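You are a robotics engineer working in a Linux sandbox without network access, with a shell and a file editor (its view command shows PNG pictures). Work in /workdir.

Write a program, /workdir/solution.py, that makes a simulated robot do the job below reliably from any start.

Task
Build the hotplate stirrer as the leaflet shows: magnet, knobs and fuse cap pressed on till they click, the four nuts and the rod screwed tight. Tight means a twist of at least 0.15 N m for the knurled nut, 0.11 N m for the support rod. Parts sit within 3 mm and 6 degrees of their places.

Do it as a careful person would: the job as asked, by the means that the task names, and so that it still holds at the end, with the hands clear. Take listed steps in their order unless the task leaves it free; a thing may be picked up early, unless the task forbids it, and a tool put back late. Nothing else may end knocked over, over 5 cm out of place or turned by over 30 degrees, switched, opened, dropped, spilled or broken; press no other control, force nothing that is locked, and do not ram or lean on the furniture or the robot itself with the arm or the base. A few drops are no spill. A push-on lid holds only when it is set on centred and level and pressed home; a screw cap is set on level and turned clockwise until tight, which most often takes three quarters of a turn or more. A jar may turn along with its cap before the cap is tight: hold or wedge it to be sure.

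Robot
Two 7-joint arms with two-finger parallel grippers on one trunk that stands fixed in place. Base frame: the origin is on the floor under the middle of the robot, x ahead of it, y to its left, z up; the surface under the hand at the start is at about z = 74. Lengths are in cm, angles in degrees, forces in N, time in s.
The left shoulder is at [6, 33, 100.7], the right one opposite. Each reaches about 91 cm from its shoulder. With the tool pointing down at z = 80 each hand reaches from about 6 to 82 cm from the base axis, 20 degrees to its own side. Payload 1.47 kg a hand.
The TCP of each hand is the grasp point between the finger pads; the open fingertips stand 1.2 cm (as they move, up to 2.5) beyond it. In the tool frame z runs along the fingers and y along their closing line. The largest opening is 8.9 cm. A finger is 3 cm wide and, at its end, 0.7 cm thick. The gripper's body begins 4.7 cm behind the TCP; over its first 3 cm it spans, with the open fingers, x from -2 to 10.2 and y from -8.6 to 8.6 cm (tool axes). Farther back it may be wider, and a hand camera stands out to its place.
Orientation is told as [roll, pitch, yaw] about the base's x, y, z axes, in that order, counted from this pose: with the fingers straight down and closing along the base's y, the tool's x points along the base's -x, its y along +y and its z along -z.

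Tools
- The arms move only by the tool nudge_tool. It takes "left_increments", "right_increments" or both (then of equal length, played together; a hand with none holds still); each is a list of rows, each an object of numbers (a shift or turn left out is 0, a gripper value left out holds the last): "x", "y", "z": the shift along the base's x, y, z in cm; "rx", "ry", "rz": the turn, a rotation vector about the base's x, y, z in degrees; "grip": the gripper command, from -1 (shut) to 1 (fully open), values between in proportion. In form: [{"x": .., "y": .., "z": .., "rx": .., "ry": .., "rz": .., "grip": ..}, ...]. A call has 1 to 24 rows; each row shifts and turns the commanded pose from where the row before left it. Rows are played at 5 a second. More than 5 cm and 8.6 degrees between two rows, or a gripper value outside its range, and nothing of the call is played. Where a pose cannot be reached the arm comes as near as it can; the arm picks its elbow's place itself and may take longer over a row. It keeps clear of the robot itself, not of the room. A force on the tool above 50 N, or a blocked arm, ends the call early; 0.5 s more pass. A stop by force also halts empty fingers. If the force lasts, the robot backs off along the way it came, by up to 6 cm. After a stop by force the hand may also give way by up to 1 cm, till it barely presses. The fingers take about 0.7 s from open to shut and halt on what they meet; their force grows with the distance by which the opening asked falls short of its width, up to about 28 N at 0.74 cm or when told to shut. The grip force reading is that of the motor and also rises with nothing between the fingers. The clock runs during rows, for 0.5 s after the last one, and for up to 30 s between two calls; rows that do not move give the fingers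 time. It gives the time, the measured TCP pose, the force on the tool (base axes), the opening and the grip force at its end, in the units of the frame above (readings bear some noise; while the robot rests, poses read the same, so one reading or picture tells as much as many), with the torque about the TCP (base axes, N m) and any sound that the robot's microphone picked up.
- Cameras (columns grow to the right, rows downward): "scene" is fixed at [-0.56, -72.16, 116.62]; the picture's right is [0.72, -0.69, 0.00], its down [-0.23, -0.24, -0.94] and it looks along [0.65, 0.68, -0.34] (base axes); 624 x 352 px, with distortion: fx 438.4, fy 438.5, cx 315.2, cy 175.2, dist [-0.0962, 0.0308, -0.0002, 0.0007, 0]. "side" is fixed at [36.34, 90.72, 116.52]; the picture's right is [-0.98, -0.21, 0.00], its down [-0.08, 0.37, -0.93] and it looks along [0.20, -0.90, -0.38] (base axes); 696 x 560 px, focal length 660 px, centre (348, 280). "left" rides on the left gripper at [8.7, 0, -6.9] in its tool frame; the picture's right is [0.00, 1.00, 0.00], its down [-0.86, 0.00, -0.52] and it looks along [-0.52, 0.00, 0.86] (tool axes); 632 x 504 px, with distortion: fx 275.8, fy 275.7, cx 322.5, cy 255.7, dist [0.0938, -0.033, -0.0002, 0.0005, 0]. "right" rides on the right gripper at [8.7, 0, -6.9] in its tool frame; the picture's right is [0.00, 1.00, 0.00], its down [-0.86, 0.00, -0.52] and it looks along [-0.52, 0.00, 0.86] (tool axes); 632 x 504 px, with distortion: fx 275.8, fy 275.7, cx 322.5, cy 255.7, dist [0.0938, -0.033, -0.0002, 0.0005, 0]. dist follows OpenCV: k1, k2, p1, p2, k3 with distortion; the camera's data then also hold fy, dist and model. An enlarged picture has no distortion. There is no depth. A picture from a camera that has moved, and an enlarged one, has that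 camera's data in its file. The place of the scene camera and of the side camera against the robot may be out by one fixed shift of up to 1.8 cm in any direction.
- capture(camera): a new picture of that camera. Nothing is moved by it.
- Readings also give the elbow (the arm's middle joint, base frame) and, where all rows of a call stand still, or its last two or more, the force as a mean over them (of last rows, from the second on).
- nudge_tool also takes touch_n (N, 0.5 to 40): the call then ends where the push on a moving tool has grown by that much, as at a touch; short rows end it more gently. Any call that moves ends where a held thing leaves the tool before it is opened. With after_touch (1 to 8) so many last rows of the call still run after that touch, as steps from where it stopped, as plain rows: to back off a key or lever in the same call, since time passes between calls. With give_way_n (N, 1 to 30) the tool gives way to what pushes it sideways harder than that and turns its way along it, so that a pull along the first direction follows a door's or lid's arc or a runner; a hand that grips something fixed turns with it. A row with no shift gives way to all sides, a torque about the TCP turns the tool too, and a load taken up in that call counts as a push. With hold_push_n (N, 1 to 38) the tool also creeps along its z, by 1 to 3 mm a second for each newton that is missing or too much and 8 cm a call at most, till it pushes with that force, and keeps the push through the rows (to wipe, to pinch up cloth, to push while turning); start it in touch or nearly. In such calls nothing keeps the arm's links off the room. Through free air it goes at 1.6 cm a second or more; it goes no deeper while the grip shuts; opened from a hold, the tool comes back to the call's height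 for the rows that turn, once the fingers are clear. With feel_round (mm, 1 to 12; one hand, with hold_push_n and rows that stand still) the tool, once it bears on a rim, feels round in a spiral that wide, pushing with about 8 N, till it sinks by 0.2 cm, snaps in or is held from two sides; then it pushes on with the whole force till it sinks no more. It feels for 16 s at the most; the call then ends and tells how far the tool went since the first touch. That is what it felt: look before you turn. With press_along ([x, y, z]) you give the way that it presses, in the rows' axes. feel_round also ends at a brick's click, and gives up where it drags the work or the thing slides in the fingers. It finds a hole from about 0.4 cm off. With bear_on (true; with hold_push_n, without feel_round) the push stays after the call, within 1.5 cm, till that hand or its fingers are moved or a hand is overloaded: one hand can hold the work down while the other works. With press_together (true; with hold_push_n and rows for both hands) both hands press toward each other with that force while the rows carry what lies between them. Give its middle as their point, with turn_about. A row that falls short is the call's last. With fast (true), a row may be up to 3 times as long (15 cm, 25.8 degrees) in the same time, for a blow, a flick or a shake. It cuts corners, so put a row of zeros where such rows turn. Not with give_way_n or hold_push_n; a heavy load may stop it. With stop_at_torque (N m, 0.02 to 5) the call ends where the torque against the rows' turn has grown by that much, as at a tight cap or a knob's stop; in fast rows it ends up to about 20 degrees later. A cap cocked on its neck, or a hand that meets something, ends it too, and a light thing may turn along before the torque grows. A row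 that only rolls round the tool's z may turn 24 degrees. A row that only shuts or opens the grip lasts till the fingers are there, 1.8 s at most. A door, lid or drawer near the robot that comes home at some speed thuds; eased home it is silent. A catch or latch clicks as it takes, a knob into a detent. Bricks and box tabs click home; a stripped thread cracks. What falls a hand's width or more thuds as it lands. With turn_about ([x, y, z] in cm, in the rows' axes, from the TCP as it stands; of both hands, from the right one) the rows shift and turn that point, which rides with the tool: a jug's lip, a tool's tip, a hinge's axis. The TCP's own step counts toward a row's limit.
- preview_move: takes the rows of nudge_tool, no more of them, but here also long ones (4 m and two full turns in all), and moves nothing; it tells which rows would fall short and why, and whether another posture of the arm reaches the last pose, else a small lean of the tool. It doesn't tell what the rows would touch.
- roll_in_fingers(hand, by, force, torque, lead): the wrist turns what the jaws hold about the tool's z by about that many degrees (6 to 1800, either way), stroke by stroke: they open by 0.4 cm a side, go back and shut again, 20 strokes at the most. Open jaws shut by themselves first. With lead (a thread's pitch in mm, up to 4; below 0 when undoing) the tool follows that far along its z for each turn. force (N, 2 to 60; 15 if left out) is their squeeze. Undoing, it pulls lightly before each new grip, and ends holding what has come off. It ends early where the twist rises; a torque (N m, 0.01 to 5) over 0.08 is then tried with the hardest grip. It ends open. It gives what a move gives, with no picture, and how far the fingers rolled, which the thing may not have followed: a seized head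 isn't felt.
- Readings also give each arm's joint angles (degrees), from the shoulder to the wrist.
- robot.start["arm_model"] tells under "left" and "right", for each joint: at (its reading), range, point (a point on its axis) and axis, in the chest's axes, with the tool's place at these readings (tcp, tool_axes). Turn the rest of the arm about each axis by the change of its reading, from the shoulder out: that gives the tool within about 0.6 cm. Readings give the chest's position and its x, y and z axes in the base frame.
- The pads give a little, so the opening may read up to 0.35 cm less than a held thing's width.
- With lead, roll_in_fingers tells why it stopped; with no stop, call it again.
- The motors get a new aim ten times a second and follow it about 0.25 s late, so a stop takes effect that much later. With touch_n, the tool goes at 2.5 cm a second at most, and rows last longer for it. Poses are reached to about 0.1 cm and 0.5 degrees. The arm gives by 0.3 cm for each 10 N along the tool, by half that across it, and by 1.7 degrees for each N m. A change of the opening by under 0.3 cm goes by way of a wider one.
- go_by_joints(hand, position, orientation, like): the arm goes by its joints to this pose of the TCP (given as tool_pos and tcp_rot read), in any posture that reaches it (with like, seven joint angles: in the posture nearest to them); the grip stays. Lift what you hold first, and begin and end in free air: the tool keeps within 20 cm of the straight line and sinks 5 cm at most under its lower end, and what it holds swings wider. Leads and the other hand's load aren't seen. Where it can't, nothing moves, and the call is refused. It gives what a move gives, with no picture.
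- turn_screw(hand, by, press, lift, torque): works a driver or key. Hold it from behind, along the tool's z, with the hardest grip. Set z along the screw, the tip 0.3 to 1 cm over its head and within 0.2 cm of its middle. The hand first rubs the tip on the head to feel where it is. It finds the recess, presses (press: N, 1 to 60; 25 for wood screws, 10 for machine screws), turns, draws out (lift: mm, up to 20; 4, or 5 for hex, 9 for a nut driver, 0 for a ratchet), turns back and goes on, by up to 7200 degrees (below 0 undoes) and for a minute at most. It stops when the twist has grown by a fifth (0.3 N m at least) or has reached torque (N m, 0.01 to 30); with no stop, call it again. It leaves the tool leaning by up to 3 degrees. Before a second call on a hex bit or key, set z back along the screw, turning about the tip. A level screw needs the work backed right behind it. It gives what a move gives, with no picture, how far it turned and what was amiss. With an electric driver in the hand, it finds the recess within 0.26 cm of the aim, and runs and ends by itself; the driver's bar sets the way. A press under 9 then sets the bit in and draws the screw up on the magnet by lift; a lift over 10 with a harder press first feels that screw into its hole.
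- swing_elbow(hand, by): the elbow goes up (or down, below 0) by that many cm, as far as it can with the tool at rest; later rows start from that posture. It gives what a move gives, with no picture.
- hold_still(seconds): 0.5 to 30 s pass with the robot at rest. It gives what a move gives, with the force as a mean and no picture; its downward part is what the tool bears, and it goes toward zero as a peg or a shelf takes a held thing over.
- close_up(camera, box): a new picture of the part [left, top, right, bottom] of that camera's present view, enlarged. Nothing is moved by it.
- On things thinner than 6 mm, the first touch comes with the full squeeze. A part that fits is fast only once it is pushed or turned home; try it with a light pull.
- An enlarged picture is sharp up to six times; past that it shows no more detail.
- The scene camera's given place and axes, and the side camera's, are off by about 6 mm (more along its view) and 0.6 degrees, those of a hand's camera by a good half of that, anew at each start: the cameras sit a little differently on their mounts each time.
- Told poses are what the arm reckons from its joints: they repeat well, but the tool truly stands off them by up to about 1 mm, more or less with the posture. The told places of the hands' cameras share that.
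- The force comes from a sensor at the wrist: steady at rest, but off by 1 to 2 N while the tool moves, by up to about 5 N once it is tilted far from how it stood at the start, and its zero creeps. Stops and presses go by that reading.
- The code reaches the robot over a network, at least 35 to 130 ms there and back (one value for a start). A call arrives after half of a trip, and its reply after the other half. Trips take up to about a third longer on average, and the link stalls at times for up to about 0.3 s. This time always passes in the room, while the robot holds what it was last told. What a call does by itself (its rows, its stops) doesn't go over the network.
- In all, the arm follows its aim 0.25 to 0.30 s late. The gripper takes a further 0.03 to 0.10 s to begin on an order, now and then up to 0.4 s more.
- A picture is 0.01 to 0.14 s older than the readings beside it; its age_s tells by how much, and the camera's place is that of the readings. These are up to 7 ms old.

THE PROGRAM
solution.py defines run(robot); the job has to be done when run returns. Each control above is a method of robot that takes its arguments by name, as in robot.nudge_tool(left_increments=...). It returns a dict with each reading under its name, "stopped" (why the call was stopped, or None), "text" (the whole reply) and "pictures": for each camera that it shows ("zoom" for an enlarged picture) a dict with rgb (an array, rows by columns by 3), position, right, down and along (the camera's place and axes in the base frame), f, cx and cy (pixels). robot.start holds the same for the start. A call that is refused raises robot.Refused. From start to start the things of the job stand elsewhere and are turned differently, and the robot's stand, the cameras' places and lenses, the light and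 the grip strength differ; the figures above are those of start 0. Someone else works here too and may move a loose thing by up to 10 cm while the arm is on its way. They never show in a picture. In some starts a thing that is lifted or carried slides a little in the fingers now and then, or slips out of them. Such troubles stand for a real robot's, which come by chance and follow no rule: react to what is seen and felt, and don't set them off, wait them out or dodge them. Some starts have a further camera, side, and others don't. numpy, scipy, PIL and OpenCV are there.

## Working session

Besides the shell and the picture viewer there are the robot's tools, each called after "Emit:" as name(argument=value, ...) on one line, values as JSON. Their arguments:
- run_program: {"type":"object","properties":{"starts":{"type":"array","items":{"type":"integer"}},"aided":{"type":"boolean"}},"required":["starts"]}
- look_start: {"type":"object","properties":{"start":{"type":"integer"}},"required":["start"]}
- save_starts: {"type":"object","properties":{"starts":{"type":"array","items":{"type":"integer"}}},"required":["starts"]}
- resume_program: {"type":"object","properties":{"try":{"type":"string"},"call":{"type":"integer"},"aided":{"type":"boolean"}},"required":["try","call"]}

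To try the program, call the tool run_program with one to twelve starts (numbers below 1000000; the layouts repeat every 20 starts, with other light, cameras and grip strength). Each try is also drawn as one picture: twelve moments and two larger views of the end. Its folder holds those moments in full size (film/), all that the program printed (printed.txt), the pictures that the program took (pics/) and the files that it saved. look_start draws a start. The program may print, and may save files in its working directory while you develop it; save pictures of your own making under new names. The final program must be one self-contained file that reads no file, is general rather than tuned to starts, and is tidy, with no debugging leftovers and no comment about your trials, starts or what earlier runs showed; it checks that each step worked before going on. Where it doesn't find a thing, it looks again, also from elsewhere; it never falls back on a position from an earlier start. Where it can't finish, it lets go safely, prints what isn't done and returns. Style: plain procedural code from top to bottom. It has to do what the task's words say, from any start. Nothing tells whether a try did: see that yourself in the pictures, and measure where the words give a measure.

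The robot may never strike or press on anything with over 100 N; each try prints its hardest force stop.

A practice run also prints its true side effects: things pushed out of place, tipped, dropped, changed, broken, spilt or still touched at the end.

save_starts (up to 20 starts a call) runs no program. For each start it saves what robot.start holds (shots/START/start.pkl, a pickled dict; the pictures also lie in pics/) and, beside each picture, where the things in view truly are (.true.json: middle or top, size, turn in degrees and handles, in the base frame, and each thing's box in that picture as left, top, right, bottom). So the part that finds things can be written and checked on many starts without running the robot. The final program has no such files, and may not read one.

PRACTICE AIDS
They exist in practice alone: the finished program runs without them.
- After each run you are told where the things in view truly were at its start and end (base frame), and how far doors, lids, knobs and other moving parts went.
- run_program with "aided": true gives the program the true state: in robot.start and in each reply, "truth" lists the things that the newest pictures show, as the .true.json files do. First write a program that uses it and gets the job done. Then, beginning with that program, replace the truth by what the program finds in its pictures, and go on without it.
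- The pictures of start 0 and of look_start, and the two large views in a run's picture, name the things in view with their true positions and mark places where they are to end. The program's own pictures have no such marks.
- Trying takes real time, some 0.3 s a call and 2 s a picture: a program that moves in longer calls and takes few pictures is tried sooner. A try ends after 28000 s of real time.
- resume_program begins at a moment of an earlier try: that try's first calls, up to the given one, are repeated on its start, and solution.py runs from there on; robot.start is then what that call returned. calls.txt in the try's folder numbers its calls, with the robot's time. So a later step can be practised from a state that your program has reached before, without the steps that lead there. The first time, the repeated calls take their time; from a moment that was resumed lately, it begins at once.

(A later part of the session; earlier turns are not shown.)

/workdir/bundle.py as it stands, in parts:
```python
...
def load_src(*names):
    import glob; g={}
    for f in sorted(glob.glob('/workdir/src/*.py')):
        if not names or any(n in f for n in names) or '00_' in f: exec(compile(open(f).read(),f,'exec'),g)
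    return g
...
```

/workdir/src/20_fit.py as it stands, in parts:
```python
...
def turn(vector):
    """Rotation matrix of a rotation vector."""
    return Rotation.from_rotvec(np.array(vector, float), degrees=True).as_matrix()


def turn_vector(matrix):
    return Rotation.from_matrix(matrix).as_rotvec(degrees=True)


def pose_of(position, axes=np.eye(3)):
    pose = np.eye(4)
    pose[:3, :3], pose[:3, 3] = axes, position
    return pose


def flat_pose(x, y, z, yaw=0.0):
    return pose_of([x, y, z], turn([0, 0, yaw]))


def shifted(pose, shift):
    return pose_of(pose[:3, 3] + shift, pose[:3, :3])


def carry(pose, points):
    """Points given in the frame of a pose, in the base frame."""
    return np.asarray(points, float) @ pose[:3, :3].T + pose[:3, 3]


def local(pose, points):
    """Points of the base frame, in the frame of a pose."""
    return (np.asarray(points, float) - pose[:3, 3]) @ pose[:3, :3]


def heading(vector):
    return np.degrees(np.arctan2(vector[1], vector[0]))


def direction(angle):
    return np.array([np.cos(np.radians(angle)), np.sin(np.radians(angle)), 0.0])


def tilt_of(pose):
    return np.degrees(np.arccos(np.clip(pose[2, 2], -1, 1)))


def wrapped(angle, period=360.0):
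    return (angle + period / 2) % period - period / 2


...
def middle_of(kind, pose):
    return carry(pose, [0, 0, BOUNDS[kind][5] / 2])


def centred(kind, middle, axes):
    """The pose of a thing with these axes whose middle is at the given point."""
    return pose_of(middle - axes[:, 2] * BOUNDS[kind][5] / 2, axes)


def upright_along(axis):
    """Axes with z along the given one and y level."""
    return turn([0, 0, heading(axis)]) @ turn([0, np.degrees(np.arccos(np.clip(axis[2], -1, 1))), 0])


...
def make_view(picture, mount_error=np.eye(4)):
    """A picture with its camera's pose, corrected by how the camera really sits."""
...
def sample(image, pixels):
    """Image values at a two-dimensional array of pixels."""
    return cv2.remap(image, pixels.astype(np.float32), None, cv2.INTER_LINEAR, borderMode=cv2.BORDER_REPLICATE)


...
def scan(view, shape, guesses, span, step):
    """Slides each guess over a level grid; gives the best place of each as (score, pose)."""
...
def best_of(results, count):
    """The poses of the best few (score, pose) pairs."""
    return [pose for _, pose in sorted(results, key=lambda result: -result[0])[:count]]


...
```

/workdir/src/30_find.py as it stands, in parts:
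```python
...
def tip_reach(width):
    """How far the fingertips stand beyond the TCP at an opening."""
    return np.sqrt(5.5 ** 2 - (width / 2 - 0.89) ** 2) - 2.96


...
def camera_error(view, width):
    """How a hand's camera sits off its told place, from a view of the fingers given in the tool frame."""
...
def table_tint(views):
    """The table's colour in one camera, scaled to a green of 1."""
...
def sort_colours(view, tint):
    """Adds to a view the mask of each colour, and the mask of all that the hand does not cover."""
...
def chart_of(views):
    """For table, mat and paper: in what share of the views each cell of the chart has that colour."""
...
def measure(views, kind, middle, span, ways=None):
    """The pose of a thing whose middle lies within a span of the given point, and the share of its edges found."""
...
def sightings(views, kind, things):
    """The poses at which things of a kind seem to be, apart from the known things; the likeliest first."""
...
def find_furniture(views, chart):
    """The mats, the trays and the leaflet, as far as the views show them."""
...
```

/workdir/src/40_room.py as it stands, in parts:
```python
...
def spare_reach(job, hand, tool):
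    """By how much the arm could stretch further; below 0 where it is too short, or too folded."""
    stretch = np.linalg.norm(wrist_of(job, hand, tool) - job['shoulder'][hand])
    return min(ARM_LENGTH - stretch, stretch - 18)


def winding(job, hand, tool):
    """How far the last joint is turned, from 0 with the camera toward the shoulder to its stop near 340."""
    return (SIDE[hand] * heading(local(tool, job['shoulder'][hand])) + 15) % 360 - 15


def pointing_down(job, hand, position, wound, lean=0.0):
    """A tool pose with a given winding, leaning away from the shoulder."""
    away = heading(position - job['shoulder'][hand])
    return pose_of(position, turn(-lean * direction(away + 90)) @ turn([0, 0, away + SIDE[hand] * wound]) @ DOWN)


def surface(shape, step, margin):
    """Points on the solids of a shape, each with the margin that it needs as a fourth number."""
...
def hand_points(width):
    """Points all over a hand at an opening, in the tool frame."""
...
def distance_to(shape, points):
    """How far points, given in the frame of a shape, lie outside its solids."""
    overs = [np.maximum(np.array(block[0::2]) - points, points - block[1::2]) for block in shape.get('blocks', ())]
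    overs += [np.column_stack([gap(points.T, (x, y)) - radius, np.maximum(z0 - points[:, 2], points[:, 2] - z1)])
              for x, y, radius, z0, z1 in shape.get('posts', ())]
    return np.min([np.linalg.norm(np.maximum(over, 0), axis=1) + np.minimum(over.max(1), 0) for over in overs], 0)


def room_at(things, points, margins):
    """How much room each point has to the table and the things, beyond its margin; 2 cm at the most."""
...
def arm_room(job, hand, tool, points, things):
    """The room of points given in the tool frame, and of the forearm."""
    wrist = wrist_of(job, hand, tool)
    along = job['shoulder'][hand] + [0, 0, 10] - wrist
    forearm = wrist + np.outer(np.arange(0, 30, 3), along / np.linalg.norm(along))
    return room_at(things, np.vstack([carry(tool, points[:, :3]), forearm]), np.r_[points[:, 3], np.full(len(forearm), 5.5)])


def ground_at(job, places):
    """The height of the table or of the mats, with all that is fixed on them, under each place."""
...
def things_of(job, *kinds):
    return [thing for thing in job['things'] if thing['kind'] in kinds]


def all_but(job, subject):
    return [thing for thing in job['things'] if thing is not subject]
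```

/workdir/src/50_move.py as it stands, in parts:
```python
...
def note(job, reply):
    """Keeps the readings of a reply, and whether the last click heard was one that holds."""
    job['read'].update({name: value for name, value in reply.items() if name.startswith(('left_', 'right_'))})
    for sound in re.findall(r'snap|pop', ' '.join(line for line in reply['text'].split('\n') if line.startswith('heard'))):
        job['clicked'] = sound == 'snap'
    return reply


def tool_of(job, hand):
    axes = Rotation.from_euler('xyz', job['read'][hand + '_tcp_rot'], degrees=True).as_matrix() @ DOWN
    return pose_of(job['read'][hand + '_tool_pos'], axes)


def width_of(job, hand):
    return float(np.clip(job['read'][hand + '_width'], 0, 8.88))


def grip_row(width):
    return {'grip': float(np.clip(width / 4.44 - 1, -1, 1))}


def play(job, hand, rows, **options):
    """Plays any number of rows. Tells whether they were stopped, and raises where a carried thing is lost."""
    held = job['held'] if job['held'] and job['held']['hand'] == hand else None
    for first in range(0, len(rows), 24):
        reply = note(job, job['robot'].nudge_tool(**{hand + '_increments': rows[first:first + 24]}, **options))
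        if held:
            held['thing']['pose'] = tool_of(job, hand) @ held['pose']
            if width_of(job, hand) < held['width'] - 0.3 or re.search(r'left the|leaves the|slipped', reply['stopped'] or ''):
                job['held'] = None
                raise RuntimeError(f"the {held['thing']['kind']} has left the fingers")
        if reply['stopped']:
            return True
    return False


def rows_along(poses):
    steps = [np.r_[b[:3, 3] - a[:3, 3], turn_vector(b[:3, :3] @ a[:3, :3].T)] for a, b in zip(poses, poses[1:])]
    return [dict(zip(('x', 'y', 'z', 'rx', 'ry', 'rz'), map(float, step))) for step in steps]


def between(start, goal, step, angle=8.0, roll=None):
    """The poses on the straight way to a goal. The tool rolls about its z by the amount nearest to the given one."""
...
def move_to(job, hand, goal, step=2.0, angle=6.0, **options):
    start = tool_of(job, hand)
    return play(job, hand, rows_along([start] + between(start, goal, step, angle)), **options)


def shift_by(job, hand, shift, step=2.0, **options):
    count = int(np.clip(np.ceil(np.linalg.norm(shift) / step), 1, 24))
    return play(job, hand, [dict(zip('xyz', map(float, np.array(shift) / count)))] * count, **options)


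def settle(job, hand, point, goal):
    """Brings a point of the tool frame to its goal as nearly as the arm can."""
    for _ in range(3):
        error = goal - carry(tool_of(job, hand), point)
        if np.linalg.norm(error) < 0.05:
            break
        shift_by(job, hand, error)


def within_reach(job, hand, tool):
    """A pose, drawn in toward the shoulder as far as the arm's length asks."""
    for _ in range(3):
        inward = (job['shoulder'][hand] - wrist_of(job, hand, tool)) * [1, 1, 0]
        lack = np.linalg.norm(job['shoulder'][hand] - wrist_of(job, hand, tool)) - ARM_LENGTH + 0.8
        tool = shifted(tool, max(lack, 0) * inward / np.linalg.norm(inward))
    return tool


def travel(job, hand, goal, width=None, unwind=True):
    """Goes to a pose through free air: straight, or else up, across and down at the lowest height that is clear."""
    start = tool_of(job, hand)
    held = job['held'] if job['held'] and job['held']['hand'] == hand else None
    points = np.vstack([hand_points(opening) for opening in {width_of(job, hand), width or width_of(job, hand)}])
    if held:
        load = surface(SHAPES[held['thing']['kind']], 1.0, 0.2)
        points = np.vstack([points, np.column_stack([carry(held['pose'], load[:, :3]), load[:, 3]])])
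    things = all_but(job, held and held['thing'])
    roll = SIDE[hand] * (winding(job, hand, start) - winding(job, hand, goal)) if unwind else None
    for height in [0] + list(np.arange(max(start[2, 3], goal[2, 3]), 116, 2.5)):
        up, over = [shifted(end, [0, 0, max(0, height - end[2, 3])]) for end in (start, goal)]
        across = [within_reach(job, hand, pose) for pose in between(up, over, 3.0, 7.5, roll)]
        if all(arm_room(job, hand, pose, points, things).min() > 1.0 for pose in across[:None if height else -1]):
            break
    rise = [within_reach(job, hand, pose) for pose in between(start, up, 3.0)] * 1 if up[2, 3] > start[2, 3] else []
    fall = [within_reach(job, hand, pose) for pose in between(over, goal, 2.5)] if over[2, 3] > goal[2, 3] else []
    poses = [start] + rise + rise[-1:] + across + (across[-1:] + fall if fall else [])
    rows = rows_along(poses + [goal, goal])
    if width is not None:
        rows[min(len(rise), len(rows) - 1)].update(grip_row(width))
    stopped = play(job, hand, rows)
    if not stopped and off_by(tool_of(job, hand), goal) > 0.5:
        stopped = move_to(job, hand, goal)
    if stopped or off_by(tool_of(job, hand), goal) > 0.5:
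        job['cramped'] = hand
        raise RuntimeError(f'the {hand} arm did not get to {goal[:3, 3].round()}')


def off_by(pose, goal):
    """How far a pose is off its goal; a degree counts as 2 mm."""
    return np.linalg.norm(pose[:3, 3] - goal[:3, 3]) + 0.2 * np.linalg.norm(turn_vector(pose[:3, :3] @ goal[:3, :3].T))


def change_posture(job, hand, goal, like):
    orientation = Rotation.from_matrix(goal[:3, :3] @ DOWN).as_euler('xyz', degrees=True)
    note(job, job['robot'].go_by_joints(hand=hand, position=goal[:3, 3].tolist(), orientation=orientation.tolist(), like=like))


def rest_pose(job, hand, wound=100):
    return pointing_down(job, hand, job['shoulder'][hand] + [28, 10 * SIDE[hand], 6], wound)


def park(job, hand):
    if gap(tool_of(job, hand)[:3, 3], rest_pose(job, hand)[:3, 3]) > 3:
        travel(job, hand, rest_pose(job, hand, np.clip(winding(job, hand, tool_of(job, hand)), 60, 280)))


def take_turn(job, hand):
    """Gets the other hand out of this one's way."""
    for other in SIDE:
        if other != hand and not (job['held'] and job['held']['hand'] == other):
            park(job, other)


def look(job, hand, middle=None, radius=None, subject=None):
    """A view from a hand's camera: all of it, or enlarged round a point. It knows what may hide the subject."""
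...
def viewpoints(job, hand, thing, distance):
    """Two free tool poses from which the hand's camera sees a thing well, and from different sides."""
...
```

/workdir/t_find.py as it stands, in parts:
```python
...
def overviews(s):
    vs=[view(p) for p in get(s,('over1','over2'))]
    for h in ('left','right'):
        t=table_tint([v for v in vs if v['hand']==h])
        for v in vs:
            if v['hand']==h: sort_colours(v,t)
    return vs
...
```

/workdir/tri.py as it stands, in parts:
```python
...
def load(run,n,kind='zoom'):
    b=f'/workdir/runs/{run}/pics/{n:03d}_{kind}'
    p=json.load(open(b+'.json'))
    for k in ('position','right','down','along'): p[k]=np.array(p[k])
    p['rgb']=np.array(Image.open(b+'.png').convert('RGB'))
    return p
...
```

```bash
cd /workdir; cat > src/60_plan.py <<'EOF'


# ---------------------------------------------------------------- choosing grasps and places

# Where the fingers take each kind: x and y of the spot, how low the fingertips go, the way in which they close
# (0 is along y), the width there, and the opening with which they come.
GRIPS = {
    'housing': [(-5.2, 0, 3.3, 90, 0.55, 3.1)],
    'fuse': [(0, 0, 2.35, 0, 0.62, 2.0)], 'rod': [(0, 0, 16.0, 0, 1.0, 3.0)],
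    'board': [(0, 0, 0.7, 90, 1.77, 2.9), (0, 0, 0.7, 0, 3.56, 4.8)],
    'panel': [(-0.1, 0, 0.48, 90, 2.4, 3.8), (-0.1, 0, 0.48, 0, 4.18, 5.4)],
    'motor': [(0, 0, 1.7, 0, 4.38, 5.7)], 'magnet': [(0, 0, 0.17, 0, 4.78, 6.0)], 'cap': [(0, 0, 0.5, 0, 2.06, 3.3)],
    'red knob': [(0, 0, 0.4, 0, 2.94, 4.2)], 'blue knob': [(0, 0, 0.4, 0, 2.94, 4.2)],
    'shield': [(0, 6.52, 0.28, 0, 0.15, 1.8)], 'heater': [(0, 0, 0.65, 0, 1.98, 2.9)],
    'spacer': [(0, 0, 1.0, 0, 1.6, 2.8)], 'nut': [(0, 0, 0.17, 0, 2.16, 3.3)]}
LOOSE = 0.7


def first(pair):
    return pair[0]


def like_poses(kind, pose):
    """All the poses that a thing may as well be said to have."""
    axes = [pose[:3, :3]] if kind in SYMMETRY else [upright_along(pose[:3, 2]), upright_along(-pose[:3, 2])]
    return [centred(kind, middle_of(kind, pose), base @ turn([0, 0, yaw]))
            for base in axes[:2 if kind in REVERSIBLE else 1] for yaw in range(0, 360, SYMMETRY.get(kind, 15))]


def grasps_of(kind, steepest):
    """The ways to hold a kind, the plainest first. Each has the tool's pose in the thing's frame."""
    leans = [lean for lean in (0, 15, -15, 35, -35, 45, -45, 55, -55) if abs(lean) <= steepest]
    slides = (0, 0.4, -0.4, 0.75, -0.75, 1.1, -1.1) if steepest else (0,)
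    grasps = []
    for rank, (x, y, low, way, width, opening) in enumerate(GRIPS[kind]):
        coming, leaving = [np.vstack([hand_points(width + 0.3), hand_points(wide)]) for wide in (opening, width + LOOSE)]
        for flip, lean, slide, rise in product((0, 180) if kind in SYMMETRY else (0,), leans, slides, (0, 0.25, 0.45)):
            axes = turn([0, 0, way + flip]) @ turn([0, lean, 0]) @ DOWN
            pose = pose_of([x, y, low + rise] - axes @ [slide, 0, tip_reach(width)], axes)
            inner = carry(pose, coming[:, :3])
            drop = max(0, (coming[:, 3] - inner[:, 2]).max() + 0.02)
            if drop < 0.55 and (distance_to(SHAPES[kind], inner) > coming[:, 3]).all():
                grasps.append(dict(cost=0.3 * rank + abs(lean) / 25 + abs(slide) + 3 * rise + 2 * drop, pose=pose, drop=drop,
                                   width=width, opening=opening, coming=coming, leaving=leaving))
    return sorted(grasps, key=lambda grasp: grasp['cost'])


def strain(job, hand, tool, wanted):
    """How awkward a tool pose is for the arm, given the winding that it would like; infinite where it is out of reach."""
    if tool[2, 2] > -0.5 or abs(tool[2, 1]) > 0.6:
        return np.inf
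    spare, wound = spare_reach(job, hand, tool), winding(job, hand, tool)
    if spare < 1.2 or not 0 < wound < 330:
        return np.inf
    failures = sum(other == hand and off_by(tool, pose) < 5 for other, pose in job['failed'])
    return 0.5 * max(0, 4 - spare) + max(0, abs(wound - 165) - 135) / 20 + abs(wound - wanted) / 300 + 1 + tool[2, 2] + 2 * failures


def best_tool(job, hand, options, wanted, points, things, limit):
    """Of some (cost, tool pose) pairs, the one that suits the arm best and leaves it room, if that costs under a limit."""
    best = (limit, None)
    for cost, tool in sorted([(cost + strain(job, hand, tool, wanted), tool) for cost, tool in options], key=first):
        if cost >= best[0]:
            break
        if (carry(tool, points[:, :3])[:, 2] - points[:, 3]).min() > TABLE and arm_room(job, hand, tool, points, things).min() > 0:
            room = min(arm_room(job, hand, shifted(tool, back * -tool[:3, 2]), points, things).min() for back in (0.5, 3.5))
            best = min(best, (cost + 5 * max(0, 0.5 - room), tool), key=first)
    return best


def plan(job, thing, goals, steepest, may_drop):
    """The cheapest way to take a thing and to bring it to one of some (cost, pose) goals; None if there is none."""
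    kind, others = thing['kind'], all_but(job, thing)
    starts, best = like_poses(kind, thing['pose']), dict(cost=12.0)
    for grasp in grasps_of(kind, steepest):
        for hand in SIDE if may_drop or not grasp['drop'] else ():
            cost = grasp['cost'] + 0.4 * (hand != job['hand'])
            if cost >= best['cost']:
                continue
            wanted = winding(job, hand, tool_of(job, hand))
            takes = [(cost, start @ grasp['pose']) for start in starts]
            cost, take = best_tool(job, hand, takes, wanted, grasp['coming'], others, best['cost'])
            if take is None:
                continue
            wanted = 165 + 400 * SIDE[hand] if kind == 'rod' else winding(job, hand, take)
            puts = [(cost + extra, shifted(goal @ grasp['pose'], [0, 0, grasp['drop']])) for extra, goal in goals]
            cost, put = best_tool(job, hand, puts, wanted, grasp['leaving'], others, best['cost'])
            if put is not None:
                best = dict(cost=cost, hand=hand, grasp=grasp, take=take, put=put)
    return best if 'hand' in best else None


def free_places(job, thing, hands, shunned):
    """Some (cost, pose) pairs at which a thing can stand level and in the clear, where one of the hands reaches it."""
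    kind, bounds = thing['kind'], BOUNDS[thing['kind']]
    cells = CHART.reshape(-1, 3)
    ground = ground_at(job, cells)
    standing = [other for other in all_but(job, thing) + shunned if not other['kind'].endswith('mat')]
    free = room_at([dict(other, pose=shifted(other['pose'], [0, 0, 9])) for other in standing], cells + [0, 0, 10], 0 * ground) > 1
    clear = 0
    for level, colour in ((TABLE, 'table'), (TABLE + MAT, 'mat')):
        usable = (free & (ground == level)).reshape(CHART.shape[:2]) & (cv2.blur(job['chart'][colour], (3, 3)) > 0.45)
        clear = clear + 0.5 * cv2.distanceTransform(np.uint8(usable), cv2.DIST_L2, 5)
    far = np.min([np.abs(gap(cells.T, job['shoulder'][hand]) - 48) for hand in hands], 0)
    costs = 0.35 * np.maximum(0, bounds[1] + 3 - clear.ravel()) + 0.3 * np.maximum(0, far - 16) + gap(cells.T, thing['pose'][:3, 3]) / 50
    costs[(clear.ravel() < bounds[1] + 0.3) | (far > 21)] = np.inf
    rim = [[x, y, 0] for x in np.linspace(*bounds[:2], 5) for y in np.linspace(*bounds[2:4], 7)]
    places = []
    for _ in range(6):
        cell = costs.argmin()
        for yaw in range(0, 360, 30) if np.isfinite(costs[cell]) else ():
            pose = flat_pose(*cells[cell, :2], ground[cell], yaw)
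            if kind not in SYMMETRY or sample(clear, 2 * (carry(pose, rim) - cells[0])[None, :, 1::-1]).min() > 0.3:
                places.append((costs[cell], pose))
        costs[gap(cells.T, cells[cell]) < 8] = np.inf
    return places


def reach_over(job, hand, point):
    """The spare reach of a hand that points down at a point."""
    return spare_reach(job, hand, pose_of(point, DOWN))


def housing_place(job):
    """Where on the bare table the housing should stand, so that the arms reach all its seats."""
    housing = things_of(job, 'housing')[0]
    rods = things_of(job, 'rod')
    rod_hands = [hand for hand in SIDE if hand == 'left' or (rods and reach_over(job, hand, carry(rods[0]['pose'], [0, 0, 20])) > 2.5)]
    wishes = [(rod_hands, (11.3, 5, 25.5), 4.0), (['left'], (2.1, 0, 13), 2.0), (['left'], (11.3, -5, 12), 0.7)]
    wishes += [(['right'], (x, y, 13), 0.25) for x, y in STUDS + [(-9.6, 4.6), (-9.6, -4.6)]]
    between_mats = np.abs(CHART[0, :, 1] - housing['pose'][1, 3]) < 7
    table_edge = CHART[np.argmax(cv2.blur(job['chart']['table'][:, between_mats], (1, 5)).mean(1) > 0.5), 0, 0]
    foot = surface(dict(blocks=[(-13.3, 13.3, -8.3, 8.3, 0, 0.1)]), 2.0, 0)[:, :3]
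    options = [(np.inf, housing['pose'])]
    for x, y in product(np.arange(-15, 0.1), np.arange(-5, 5.1, 0.5)):
        pose = shifted(housing['pose'], [x, y, 0])
        if (x, y) == (0, 0) or (ground_at(job, carry(pose, foot)).max() == TABLE and carry(pose, foot)[:, 0].min() > table_edge - 2):
            lack = sum(weight * max(0, 3 - max(reach_over(job, hand, carry(pose, seat)) for hand in hands)) for hands, seat, weight in wishes)
            options.append((lack + 0.05 * np.hypot(x, 2 * y) + ((x, y) != (0, 0)) * (0.7 + 0.4 * len(in_the_way(job, pose))), pose))
    return min(options, key=first)[1]


def in_the_way(job, place):
    """The loose things that the housing would meet, or come too near, on its way to a place."""
    start = things_of(job, 'housing')[0]['pose']
    met = []
    for thing in things_of(job, *GRIPS):
        if thing['kind'] not in ('housing', *ON_MAT):
            points = carry(thing['pose'], surface(dict(blocks=[BOUNDS[thing['kind']]]), 3.0, 0)[:, :3])
            before, after = [distance_to(SHAPES['housing'], local(pose, points)).min() for pose in (start, place)]
            if after < min(1.5, before - 0.3):
                met.append(thing)
    return met
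EOF
python3 - <<'EOF'
import re
s=open('/workdir/src/50_move.py').read()
s=s.replace("re.search(r'left the|leaves the|slipped', reply['stopped'] or '')","'left the tool' in (reply['stopped'] or '')")
old=s[s.index("def settle("):s.index("def within_reach(")]
new='''def settle(job, hand, goal, point=(0, 0, 0)):
    """Brings the tool to a pose, and a point of its frame above all, as nearly as the arm can."""
    for _ in range(3):
        tool = tool_of(job, hand)
        if np.linalg.norm(carry(tool, point) - carry(goal, point)) < 0.06 and off_by(tool, goal) < 0.13:
            break
        move_to(job, hand, goal)


'''
s=s.replace(old,new)
s=s.replace('''    """Gets the other hand out of this one's way."""
    for other in SIDE:
        if other != hand and not (job['held'] and job['held']['hand'] == other):
            park(job, other)
''','''    """Gets the other hand out of this one's way."""
    job['hand'] = 'left' if hand == 'right' else 'right'
    park(job, job['hand'])
    job['hand'] = hand
''')
s=s.replace("between(start, up, 3.0)] * 1 if","between(start, up, 3.0)] if")
s=s.replace("    for first in range(0, len(rows), 24):\n        reply = note(job, job['robot'].nudge_tool(**{hand + '_increments': rows[first:first + 24]}, **options))","    for done in range(0, len(rows), 24):\n        reply = note(job, job['robot'].nudge_tool(**{hand + '_increments': rows[done:done + 24]}, **options))")
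open('/workdir/src/50_move.py','w').write(s)
EOF
cat > src/70_handle.py <<'EOF'


# ---------------------------------------------------------------- surveying

# How many there are of each kind, in the order in which they are told apart best.
COUNTS = {'housing': 1, 'top': 1, 'shield': 1, 'heater': 1, 'rod': 1, 'fuse': 1, 'board': 1, 'panel': 1, 'magnet': 1,
          'motor': 1, 'red knob': 1, 'blue knob': 1, 'nut': 4, 'cap': 1, 'spacer': 4}

# Two rounds of lookouts for the left hand, mirrored for the right: x, y, z, lean and winding.
LOOKOUTS = [[(38, 23, 104, 0, 15), (60, 23, 104, 0, 15), (60, 23, 104, 25, 15)],
            [(48, 44, 102, 0, 15), (76, 33, 101, 35, 15), (44, 6, 102, 0, 40), (68, 12, 104, 25, 170)]]


def calibrate(job, hand):
    """Finds how a hand's camera sits on its mount, from the open fingers in its picture."""
    view = make_view(job['robot'].close_up(camera=hand, box=[130, 270, 510, 504])['pictures']['zoom'])
    error, support = camera_error(dict(view, camera=job['camera'][hand]), width_of(job, hand))
    if support > job['calibrated'][hand]:
        job['camera error'][hand], job['calibrated'][hand] = error, support


def survey(job):
    """Looks over the table with both hands, from new places each time, and lists the things that are not known yet."""
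    rounds = job['surveys']
    job['surveys'] += 1
    views = []
    for hand in SIDE:
        take_turn(job, hand)
        own = []
        for x, y, z, lean, wound in LOOKOUTS[rounds % 2]:
            aside = 5 * direction(100 * rounds) * (rounds > 1)
            travel(job, hand, within_reach(job, hand, pointing_down(job, hand, [x, y * SIDE[hand], z] + aside, wound, lean)), 8.88)
            if job['calibrated'][hand] < 0.6:
                calibrate(job, hand)
            own.append(look(job, hand))
        tint = job['tint'].setdefault(hand, table_tint(own))
        for view in own:
            sort_colours(view, tint)
            view['hidden_by'] = view['hidden_by'][:1]
        views += own
    if not things_of(job, 'plates mat') or not things_of(job, 'parts mat'):
        job['chart'] = chart_of(views)
        job['things'] += [thing for thing in find_furniture(views, job['chart']) if not things_of(job, thing['kind'])]
    for kind, count in COUNTS.items():
        missing = count - len(things_of(job, kind))
        if missing > 0:
            found = [(merit - 0.4 * sum(gap(pose[:3, 3], place) < 2 for place in job['mistaken']), pose)
                     for merit, pose in sightings(views, kind, job['things'])]
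            job['things'] += [dict(kind=kind, pose=pose) for pose in best_of(found, missing)]


def set_pose(job, thing, pose):
    """Notes where a thing is. What is built into the housing moves with it."""
    thing['pose'] = pose
    for other in job['things']:
        if thing['kind'] == 'housing' and 'seat' in other:
            other['pose'] = pose @ other['seat']


def inspect(job, thing):
    """Measures a thing from near by, from two sides. Forgets it, and tells so, if it is not there."""
    kind = thing['kind']
    middle, radius = middle_of(kind, thing['pose']), np.linalg.norm(BOUNDS[kind][1::2] * [1, 1, 0.5])
    distance = float(np.clip(9 + radius, 11, 18))
    hands = sorted(SIDE, key=lambda hand: max(60, gap(middle, job['shoulder'][hand])) + 3 * (hand != job['hand']))
    hand, tools = next(((hand, tools) for hand in hands if len(tools := viewpoints(job, hand, thing, distance)) == 2), (None, ()))
    views = []
    for tool in tools:
        take_turn(job, hand)
        travel(job, hand, tool)
        views.append(look(job, hand, middle, radius + 2.5, thing))
    pose, support = measure(views, kind, middle, 2.0) if views else (None, 0)
    if support > 0.5 and pose[2, 3] > TABLE - 1:
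        set_pose(job, thing, pose)
        return True
    job['things'] = all_but(job, thing)
    job['mistaken'].append(middle)
    return False


def fetch(job, kind):
    """A loose thing of a kind, freshly measured; the one last handled comes first."""
    for searches in range(5):
        if searches:
            survey(job)
        loose = [thing for thing in things_of(job, kind) if 'seat' not in thing]
        for thing in sorted(loose, key=lambda thing: (not thing.get('handled'), thing['pose'][0, 3])):
            if inspect(job, thing):
                return thing
    raise LookupError(f'no {kind} was found')


def track_housing(job, hand):
    """Measures the housing anew from where the hand is."""
    housing = things_of(job, 'housing')[0]
    view = look(job, hand, subject=housing)
    pose, support = fit([view], SHAPES['housing'], housing['pose'], [0.3, 0.3, 0.03, 0.05, 0.05, 1.5], 0.3)
    if support < 0.4:
        job['housing astray'] = True
        raise RuntimeError('the housing is not where it was')
    set_pose(job, housing, pose)


# ---------------------------------------------------------------- handling

def pick(job, thing, move):
    """Shuts the fingers on a thing, as a planned move says."""
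    hand, take, grasp = move['hand'], move['take'], move['grasp']
    take_turn(job, hand)
    job['trying'] = (hand, take)
    travel(job, hand, take @ pose_of([0, 0, -3.5]), grasp['opening'])
    settle(job, hand, take @ pose_of([0, 0, -3.5]))
    thing['handled'] = True
    if move_to(job, hand, take, 0.35, touch_n=4):
        raise RuntimeError(f"the fingers met something at the {thing['kind']}")
    settle(job, hand, take)
    play(job, hand, [grip_row(0)])
    if not -0.45 < width_of(job, hand) - grasp['width'] < 0.25 or width_of(job, hand) < 0.02:
        raise RuntimeError(f"the fingers missed the {thing['kind']}")
    job['held'] = dict(hand=hand, thing=thing, pose=np.linalg.inv(grasp['pose']), width=width_of(job, hand), origin=take)
    job['trying'] = (hand, move['put'])


def lift(job):
    held = job['held']
    if shift_by(job, held['hand'], [0, 0, 2.0], 0.4, touch_n=9):
        let_go(job)
        raise RuntimeError(f"the {held['thing']['kind']} is caught")


def let_go(job):
    """Opens the fingers a little and draws them back."""
    hand = job['hand']
    kind = job['held']['thing']['kind'] if job['held'] else None
    job['held'] = None
    play(job, hand, [grip_row(width_of(job, hand) + (1.5 if kind in ('shield', 'housing') else LOOSE))])
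    move_to(job, hand, within_reach(job, hand, tool_of(job, hand) @ pose_of([0, 0, -6.5 if kind == 'rod' else -4])), 1.0)


def set_down(job, put):
    """Lowers the held thing till the tool is at a pose, or till it touches, and lets go."""
    hand = job['hand']
    travel(job, hand, shifted(put, [0, 0, 2.0]))
    settle(job, hand, shifted(put, [0, 0, 2.0]))
    shift_by(job, hand, [0, 0, -2.05], 0.15, touch_n=3)
    let_go(job)


def set_aside(job, thing, hands, shunned=()):
    """Stands a thing upright on a free place, where one of the hands can take it from above."""
    move = plan(job, thing, free_places(job, thing, hands, list(shunned)), 55, True)
    if move is None:
        raise RuntimeError(f"the {thing['kind']} cannot be taken where it is")
    pick(job, thing, move)
    lift(job)
    set_down(job, move['put'])
    thing['set aside'] = True


def check_hold(job):
    """Measures how the held thing sits in the fingers."""
    held = job['held']
    kind, tool = held['thing']['kind'], tool_of(job, held['hand'])
    shape, guess = SHAPES[kind], tool @ held['pose']
    view = look(job, held['hand'], middle_of(kind, guess), np.linalg.norm(BOUNDS[kind][1::2] * [1, 1, 0.5]) + 1.5, held['thing'])
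    swivel = 3.0 if kind in SYMMETRY else 1.0 if kind == 'rod' else 0.2
    pose, support = fit([view], shape, guess, [0.15, 0.05, 0.04, swivel, swivel, swivel], 0.7 if kind == 'shield' else 0.2, tool[:3, :3])
    slid = [(tool @ pose_of([x, 0, z + 2], turn([0, swing, 0])) @ pose_of([0, 0, -2]) @ held['pose'])
            for x, z, swing in product((-0.3, 0, 0.3), (0, 0.3, 0.6, 1.0), (-14, -7, 0, 7, 14))]
    for guess in best_of(scan(view, shape, slid, 0.1, 0.1), 3) if support < 0.65 else ():
        other, other_support = fit([view], shape, guess, [0.3, 0.05, 0.3, swivel, 6, swivel], 0.2, tool[:3, :3])
        if other_support > support + 0.12:
            pose, support = other, other_support
    if support < 0.35:
        raise RuntimeError(f'the {kind} is not seen in the fingers')
    held['thing']['pose'], held['pose'] = pose, np.linalg.inv(tool) @ pose


def recover(job):
    """After a setback: puts back what is held, and brings the hand clear and into an easy posture."""
    hand = job['hand']
    job['setbacks'] += 1
    if job['trying']:
        job['failed'].append(job['trying'])
    job['trying'] = None
    if not job['held']:
        let_go(job)
    if job['cramped']:
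        job['cramped'] = None
        shift_by(job, hand, [0, 0, max(0, 100 - tool_of(job, hand)[2, 3])], touch_n=10)
        change_posture(job, hand, rest_pose(job, hand, 40), job['easy'][hand])
    if job['held']:
        set_down(job, job['held']['origin'])
EOF
cat > src/90_job.py <<'EOF'


# ---------------------------------------------------------------- the job

# The steps in the leaflet's order. Each has a kind, the x, y and z of its foot in the housing once it is home,
# the z at which it first meets its seat, and the force with which it is pushed there.
STEPS = [('fuse', 11.31, -5, 5.8, 8.0, 4), ('board', -9.0, 0, 3.6, 4.5, 6), ('motor', 2.11, 0, 1.4, 2.3, 8),
         ('cap', 11.31, -5, 7.5, 9.0, 16), ('panel', -8.9, 0, 5.8, 7.4, 5), ('magnet', 2.11, 0, 4.6, 5.55, 12),
         ('red knob', -9.6, 4.62, 6.2, 7.4, 16), ('blue knob', -9.6, -4.62, 6.2, 7.4, 16),
         ('shield', 2.11, 0, 5.8, 9.33, 4), *[('spacer', x, y, 5.95, 9.33, 4) for x, y in STUDS],
         ('heater', 2.11, 0, 7.95, 9.33, 6), *[('nut', x, y, 8.3, 9.33, 4) for x, y in STUDS],
         ('top', 2.11, 0, 7.45, 9.33, 4), ('rod', 11.31, 5, 6.0, 7.1, 4)]
CLICKING = ('cap', 'magnet', 'red knob', 'blue knob')
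# For what is screwed: the z at which its thread begins, the pitch, and the twist with which it is tightened.
THREADS = {'nut': (8.95, 0.1, 0.21), 'rod': (6.8, 0.125, 0.15)}


def new_job(robot):
    start = robot.start
    job = dict(robot=robot, read={}, things=[], hand='left', held=None, trying=None, cramped=None, clicked=False,
               setbacks=0, surveys=0, failed=[], mistaken=[], tint={})
    note(job, start)
    job['shoulder'] = {hand: np.array(start['chest position']) + [6, 33 * side, 0] for hand, side in SIDE.items()}
    job['lens'] = {hand: start['pictures'][hand] for hand in SIDE}
    job['easy'] = {hand: start[hand + '_joint angles'] for hand in SIDE}
    job['camera'] = {hand: np.linalg.inv(tool_of(job, hand)) @ make_view(job['lens'][hand])['camera'] for hand in SIDE}
    job['camera error'] = {hand: np.eye(4) for hand in SIDE}
    job['calibrated'] = {hand: 0.0 for hand in SIDE}
    return job


def seat_of(job, step, z=None):
    return things_of(job, 'housing')[0]['pose'] @ pose_of([step[1], step[2], step[3] if z is None else z])


def squared_up(kind, pose, seat):
    """A seat's pose, turned as nearly like a thing's pose as the thing's symmetry allows."""
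    own = heading(pose[:3, 0] + np.cross(pose[:3, 1], [0, 0, 1]))
    return flat_pose(*seat[:3, 3], own + (wrapped(heading(seat[:3, 0]) - own, SYMMETRY[kind]) if kind in SYMMETRY else 0))


def is_at(kind, pose, seat, above=0.25):
    """Whether a thing stands square on a seat, or at most some way above it."""
    turned = np.linalg.norm(turn_vector(squared_up(kind, pose, seat)[:3, :3] @ pose[:3, :3].T))
    return gap(pose[:3, 3], seat[:3, 3]) < 0.28 and -0.3 < pose[2, 3] - seat[2, 3] < above and turned < 5


def set_housing(job):
    """Drags the housing by its divider to where the arms reach all its seats. Tells whether it stands there."""
    housing = fetch(job, 'housing')
    job['housing astray'] = False
    place = housing_place(job)
    if gap(place[:3, 3], housing['pose'][:3, 3]) < 0.9 + 0.5 * job['drags']:
        return True
    for thing in in_the_way(job, place):
        if inspect(job, thing):
            set_aside(job, thing, ['right'], [dict(housing, pose=place)])
    move = plan(job, housing, [(0, place)], 35, False)
    if move is None:
        raise RuntimeError('the housing cannot be taken')
    pick(job, housing, move)
    move_to(job, move['hand'], move['put'], 0.6, touch_n=30)
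    let_go(job)
    job['drags'] += 1
    return False


def put_in(job, step, put):
    """Brings the held thing over its seat, lowers it and pushes it as deep as it goes without turning."""
    kind, _, _, foot, rim, push = step
    held, hand = job['held'], job['hand']
    foot = THREADS[kind][0] if kind in THREADS else foot
    rise = max(rim, 5.0) + 1.2 - foot
    travel(job, hand, shifted(put, [0, 0, rise]))
    for _ in range(3):
        check_hold(job)
        track_housing(job, hand)
        seat = squared_up(kind, held['thing']['pose'], seat_of(job, step, foot))
        put = seat @ np.linalg.inv(held['pose'])
        settle(job, hand, shifted(put, [0, 0, rise]), held['pose'][:3, 3])
        if not move_to(job, hand, shifted(put, [0, 0, rim - foot + 0.5]), 0.4, touch_n=4):
            settle(job, hand, shifted(put, [0, 0, rim - foot + 0.5]), held['pose'][:3, 3])
            shift_by(job, hand, [0, 0, foot - rim - 0.75], 0.12, touch_n=2.5)
        margin = min(0.3, 0.6 * (rim - foot))
        feel = dict(feel_round=3) if held['thing']['pose'][2, 3] > seat[2, 3] + margin else {}
        play(job, hand, [{}] * 5, hold_push_n=push, press_along=[0, 0, -1], **feel)
        if held['thing']['pose'][2, 3] < seat[2, 3] + margin or (kind in CLICKING and job['clicked']):
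            return
        shift_by(job, hand, [0, 0, seat[2, 3] + rise - held['thing']['pose'][2, 3]], 0.5, touch_n=9)
    raise RuntimeError(f'the {kind} does not go into its seat')


def press_home(job, step):
    """Presses on a thing with shut fingers till it clicks."""
    kind = step[0]
    top = seat_of(job, step, step[3] + BOUNDS[kind][5] + tip_reach(0))
    options = [(0, pose @ pose_of([0, 0, 0], DOWN)) for pose in like_poses('cap', top)]
    for hand in sorted(SIDE, key=lambda hand: hand != job['hand']):
        tool = best_tool(job, hand, options, 100, hand_points(0), [thing for thing in job['things'] if thing['kind'] != kind], 9)[1]
        if tool is not None:
            take_turn(job, hand)
            travel(job, hand, shifted(tool, [0, 0, 2]), 0)
            shift_by(job, hand, [0, 0, -2.3], 0.12, touch_n=3)
            for force in (15, 28):
                if not job['clicked']:
                    play(job, hand, [{}] * 6, hold_push_n=force)
            shift_by(job, hand, [0, 0, 4], 1.0)
            return
    raise RuntimeError(f'no hand reaches the {kind}')


def free_windings(job, hand, point, width, things):
    """The two ends of the widest sweep that a hand pointing down at a point has room for, in clockwise order."""
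    runs, points = [[]], hand_points(width)
    for wound in range(10, 326, 9):
        if arm_room(job, hand, pointing_down(job, hand, point, wound), points, things).min() > 0:
            runs[-1].append(wound)
        else:
            runs.append([])
    sweep = max(runs, key=len)
    if len(sweep) < 6:
        raise RuntimeError('there is no room to turn the hand')
    return (sweep[-1], sweep[0])[::SIDE[hand]]


def screw_down(job, step):
    """Turns the held thing clockwise, stroke by stroke, till it is tight."""
    kind, hand, held = step[0], job['hand'], job['held']
    _, pitch, tight = THREADS[kind]
    width, foot = held['width'], held['thing']['pose'][:3, 3].copy()
    point = foot + [0, 0, tool_of(job, hand)[2, 3] - foot[2]]
    lowest = seat_of(job, step)[2, 3] + point[2] - foot[2]
    start, end = free_windings(job, hand, np.r_[point[:2], lowest + 0.1], width + LOOSE, all_but(job, held['thing']))
    sweep_left = lambda: SIDE[hand] * (winding(job, hand, tool_of(job, hand)) - end)
    if kind == 'rod':
        tool = tool_of(job, hand)
        stroke = [pose_of(foot, turn([0, 0, -angle])) @ shifted(tool, -foot - [0, 0, pitch * angle / 360])
                  for angle in np.arange(0, max(9, sweep_left()), 8)]
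        play(job, hand, rows_along(stroke), stop_at_torque=0.08)
    job['held'], turned, stiff = None, 0, False
    while turned < 4000:
        point[2] = max(lowest, foot[2] - pitch * turned / 360 + np.linalg.norm(held['pose'][:3, 3]))
        play(job, hand, [grip_row(width + LOOSE)])
        back = abs(start - end) - sweep_left()
        if sweep_left() < 60:
            count = int(np.ceil(back / 24))
            play(job, hand, [dict(rz=back / count)] * count)
        settle(job, hand, pointing_down(job, hand, point, winding(job, hand, tool_of(job, hand))))
        play(job, hand, [grip_row(0 if stiff else width - 0.4)])
        if width_of(job, hand) < width - 0.25:
            raise RuntimeError(f'the {kind} has come off its thread')
        before = sweep_left()
        if stiff and play(job, hand, [dict(rz=-2.0)] * 24, stop_at_torque=tight):
            return let_go(job)
        count = int(np.ceil(before / 24))
        stiff = not stiff and play(job, hand, [dict(rz=-before / count, z=-pitch * before / count / 360)] * count, stop_at_torque=0.08)
        turned += max(20, before - sweep_left())
    raise RuntimeError(f'the {kind} does not get tight')


def seen_home(job, thing, step):
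    """Whether a thing sits in its seat, as seen from where the hand is or else from two sides."""
    kind = thing['kind']
    seat = squared_up(kind, thing['pose'], seat_of(job, step))
    thing['pose'] = seat
    view = look(job, job['hand'], middle_of(kind, seat), np.linalg.norm(BOUNDS[kind][1::2] * [1, 1, 0.5]) + 1.5, thing)
    pose, support = fit([view], SHAPES[kind], seat, [0.05, 0.05, 0.4, 1, 1, 1], 0.25)
    return (support > 0.5 and is_at(kind, pose, seat)) or (inspect(job, thing) and is_at(kind, thing['pose'], seat))


def build_in(job, step):
    """One go at a step. Tells whether the step is done."""
    kind = step[0]
    thing = fetch(job, kind)
    seat = seat_of(job, step, THREADS[kind][0] if kind in THREADS else None)
    started = is_at(kind, thing['pose'], seat_of(job, step), 0.9 if kind in THREADS else 0.25)
    job['clicked'] = job['clicked'] and started
    if kind == 'top':
        carry_top(job, thing, step)
    elif kind in THREADS or not started:
        upright = kind in (*CLICKING, *THREADS, 'shield', 'heater')
        move = plan(job, thing, [(0, pose) for pose in like_poses(kind, seat) if pose[2, 2] > 0], 0 if upright else 35, False)
        if move is None or (move['cost'] > 6 and not thing.get('set aside') and kind not in ON_MAT):
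            set_aside(job, thing, [hand for hand in SIDE if reach_over(job, hand, seat[:3, 3] + [0, 0, 5]) > 1.5] or SIDE)
            return False
        pick(job, thing, move)
        if not started:
            lift(job)
            put_in(job, step, move['put'])
        screw_down(job, step) if kind in THREADS else let_go(job)
    job['trying'] = None
    if not seen_home(job, thing, step):
        raise RuntimeError(f'the {kind} is not in its seat')
    if kind in CLICKING and not job['clicked']:
        press_home(job, step)
    thing['seat'] = np.linalg.inv(things_of(job, 'housing')[0]['pose']) @ squared_up(kind, thing['pose'], seat_of(job, step))
    job['clicked'] = False
    return True


def persevere(job, step):
    """Goes at a step, with the housing in place, till it is done or has failed too often."""
    failures = (RuntimeError, job['robot'].Refused)
    troubled = False
    for _ in range(12):
        try:
            if troubled:
                recover(job)
            troubled = False
            if job['housing astray']:
                job['housing astray'] = not set_housing(job)
            elif build_in(job, step):
                return
        except failures as trouble:
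            print('setback:', trouble)
            troubled = True
    raise LookupError(f'the {step[0]} could not be built in')


def run(robot):
    job = new_job(robot)
    job['housing astray'], job['drags'] = True, 0
    for done, step in enumerate(STEPS):
        try:
            persevere(job, step)
        except LookupError as trouble:
            print(f'Stopped: {trouble}. Not done:', ', '.join(step[0] for step in STEPS[done:]))
            break
    for hand in SIDE:
        park(job, hand)
EOF
```

```text
(no output)
```

```bash
cd /workdir; (python3 t_find2.py 0 1 2 4 7 8 > tmp/a.txt 2>&1 &  python3 t_find2.py 10 11 13 14 15 16 > tmp/b.txt 2>&1; wait); cat tmp/a.txt tmp/b.txt | grep -o "start [0-9]*\|moto:[^|]*\|MISS([^)]*)" | tr '\n' ' '
cat > t_plan.py <<'EOF'
import sys,time,pickle,os
import numpy as np
from bundle import load_src
import t_find as F
V=load_src(); globals().update({k:v for k,v in V.items() if not k.startswith('__')})
W={**pickle.load(open('tmp/world_8.pkl','rb')),**pickle.load(open('tmp/world_16.pkl','rb'))}
def fake(s):
    f=f'tmp/chart_{s}.pkl'
    if not os.path.exists(f): pickle.dump(chart_of(F.overviews(s)),open(f,'wb'))
    class R: start=pickle.load(open(f'shots/{s}/start.pkl','rb'))
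    job=new_job(R); job['things']=[dict(t) for t in W[s]]; job['chart']=pickle.load(open(f,'rb')); return job
def desc(m):
    if m is None: return 'NONE'
    g=m['grasp']; return '%s%.1f'%(m['hand'][0],m['cost'])+('/L%.0f'%tilt_of(g['pose']@pose_of([0,0,0],DOWN)) if g['pose'][2,2]>-.99 else '')
if __name__=='__main__':
  for s in list(map(int,sys.argv[1:])):
    job=fake(s); t0=time.time(); H=things_of(job,'housing')[0]; P=housing_place(job)
    print('start',s,'housing',H['pose'][:2,3].round(1),'->',(P-H['pose'])[:2,3],[t['kind'] for t in in_the_way(job,P)],'%.1fs'%(time.time()-t0),end=' ')
    for t in in_the_way(job,P):
        m=plan(job,t,free_places(job,t,['right'],[dict(H,pose=P)]),55,True); print('aside',desc(m),end=' ')
        if m: t['pose']=shifted(m['put']@np.linalg.inv(m['grasp']['pose']),[0,0,-m['grasp']['drop']]); print(t['pose'][:3,3].round(1),end=' ')
    print('drag',desc(plan(job,H,[(0,P)],35,False))); H['pose']=P
    for step in STEPS:
        kind=step[0]; loose=sorted([t for t in things_of(job,kind) if 'seat' not in t],key=lambda t:t['pose'][0,3])
        if not loose: print(kind[:4]+':MISSING',end=' '); continue
        t=loose[0]; t0=time.time(); o=''
        if kind!='top':
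          for k in range(2):
            seat=seat_of(job,step,THREADS[kind][0] if kind in THREADS else None)
            up=kind in (*CLICKING,*THREADS,'shield','heater')
            m=plan(job,t,[(0,p) for p in like_poses(kind,seat) if p[2,2]>0],0 if up else 35,False); o+=desc(m)
            if m is None or (m['cost']>6 and not k and kind not in ON_MAT):
                m=plan(job,t,free_places(job,t,[h for h in SIDE if reach_over(job,h,seat[:3,3]+[0,0,5])>1.5] or SIDE,[]),55,True); o+='>'+desc(m)+'>'
                if m: t['pose']=shifted(m['put']@np.linalg.inv(m['grasp']['pose']),[0,0,-m['grasp']['drop']])
            else: break
          if kind in THREADS and m:
            try: o+=str(free_windings(job,m['hand'],m['put'][:3,3]-[0,0,.55],m['grasp']['width']+LOOSE,all_but(job,t)))
            except RuntimeError: o+='NOROOM'
        t['pose']=seat_of(job,step); t['seat']=0
        print(kind[:4]+':'+o+('[%.0fs]'%(time.time()-t0) if time.time()-t0>2 else ''),end=' ')
    print()
EOF
python3 t_plan.py 0
```

```text
start 0 moto: 0.70/0.1  start 1 moto: 0.58/0.3  start 2 moto: 0.59/0.1  MISS(89,28) start 4 moto: 0.65/0.1  start 7 MISS(83,-46) moto: 0.65/0.3 0.60?(84,-40)  start 8 moto: 0.64/0.0  MISS(75,8) start 10 moto: 0.78/0.5  start 11 moto: 0.69/0.1  start 13 moto: 0.67/0.2  MISS(92,-35) start 14 moto: 0.63/0.2  start 15 moto: 0.58/0.1 0.32?(80,-39)  start 16 moto: 0.72/0.3  start 0 housing [56.  2.] -> [-2.   1.5] [] 1.3s drag l0.3
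fuse:l0.4 boar:r0.8 moto:r0.5 cap:l0.5 pane:r0.8 magn:r0.5 red :l0.3 blue:r0.8 shie:l0.3 spac:l0.0 spac:l0.0 spac:l0.4 spac:r0.5 heat:l0.3 nut:l0.0(325, 10) nut:r1.2(10, 325) nut:r1.3(136, 325) nut:r1.4(10, 325) top: rod:NONE>l2.5/L15>NONE>l2.3/L15>(325, 10) 
```

```bash
cd /workdir; python3 - <<'EOF'
from t_plan import *
print([(g['cost'],g['drop']) for g in grasps_of('rod',0)])
p=hand_points(1.3); inner=carry(pose_of([0,0,16+2.5],DOWN),p[:,:3]); d=distance_to(SHAPES['rod'],inner)-p[:,3]; print(d.min(),p[d.argmin()])
EOF
```

```text
[]
-0.06951309997296246 [-0.33 -0.65 -2.27  0.3 ]
```

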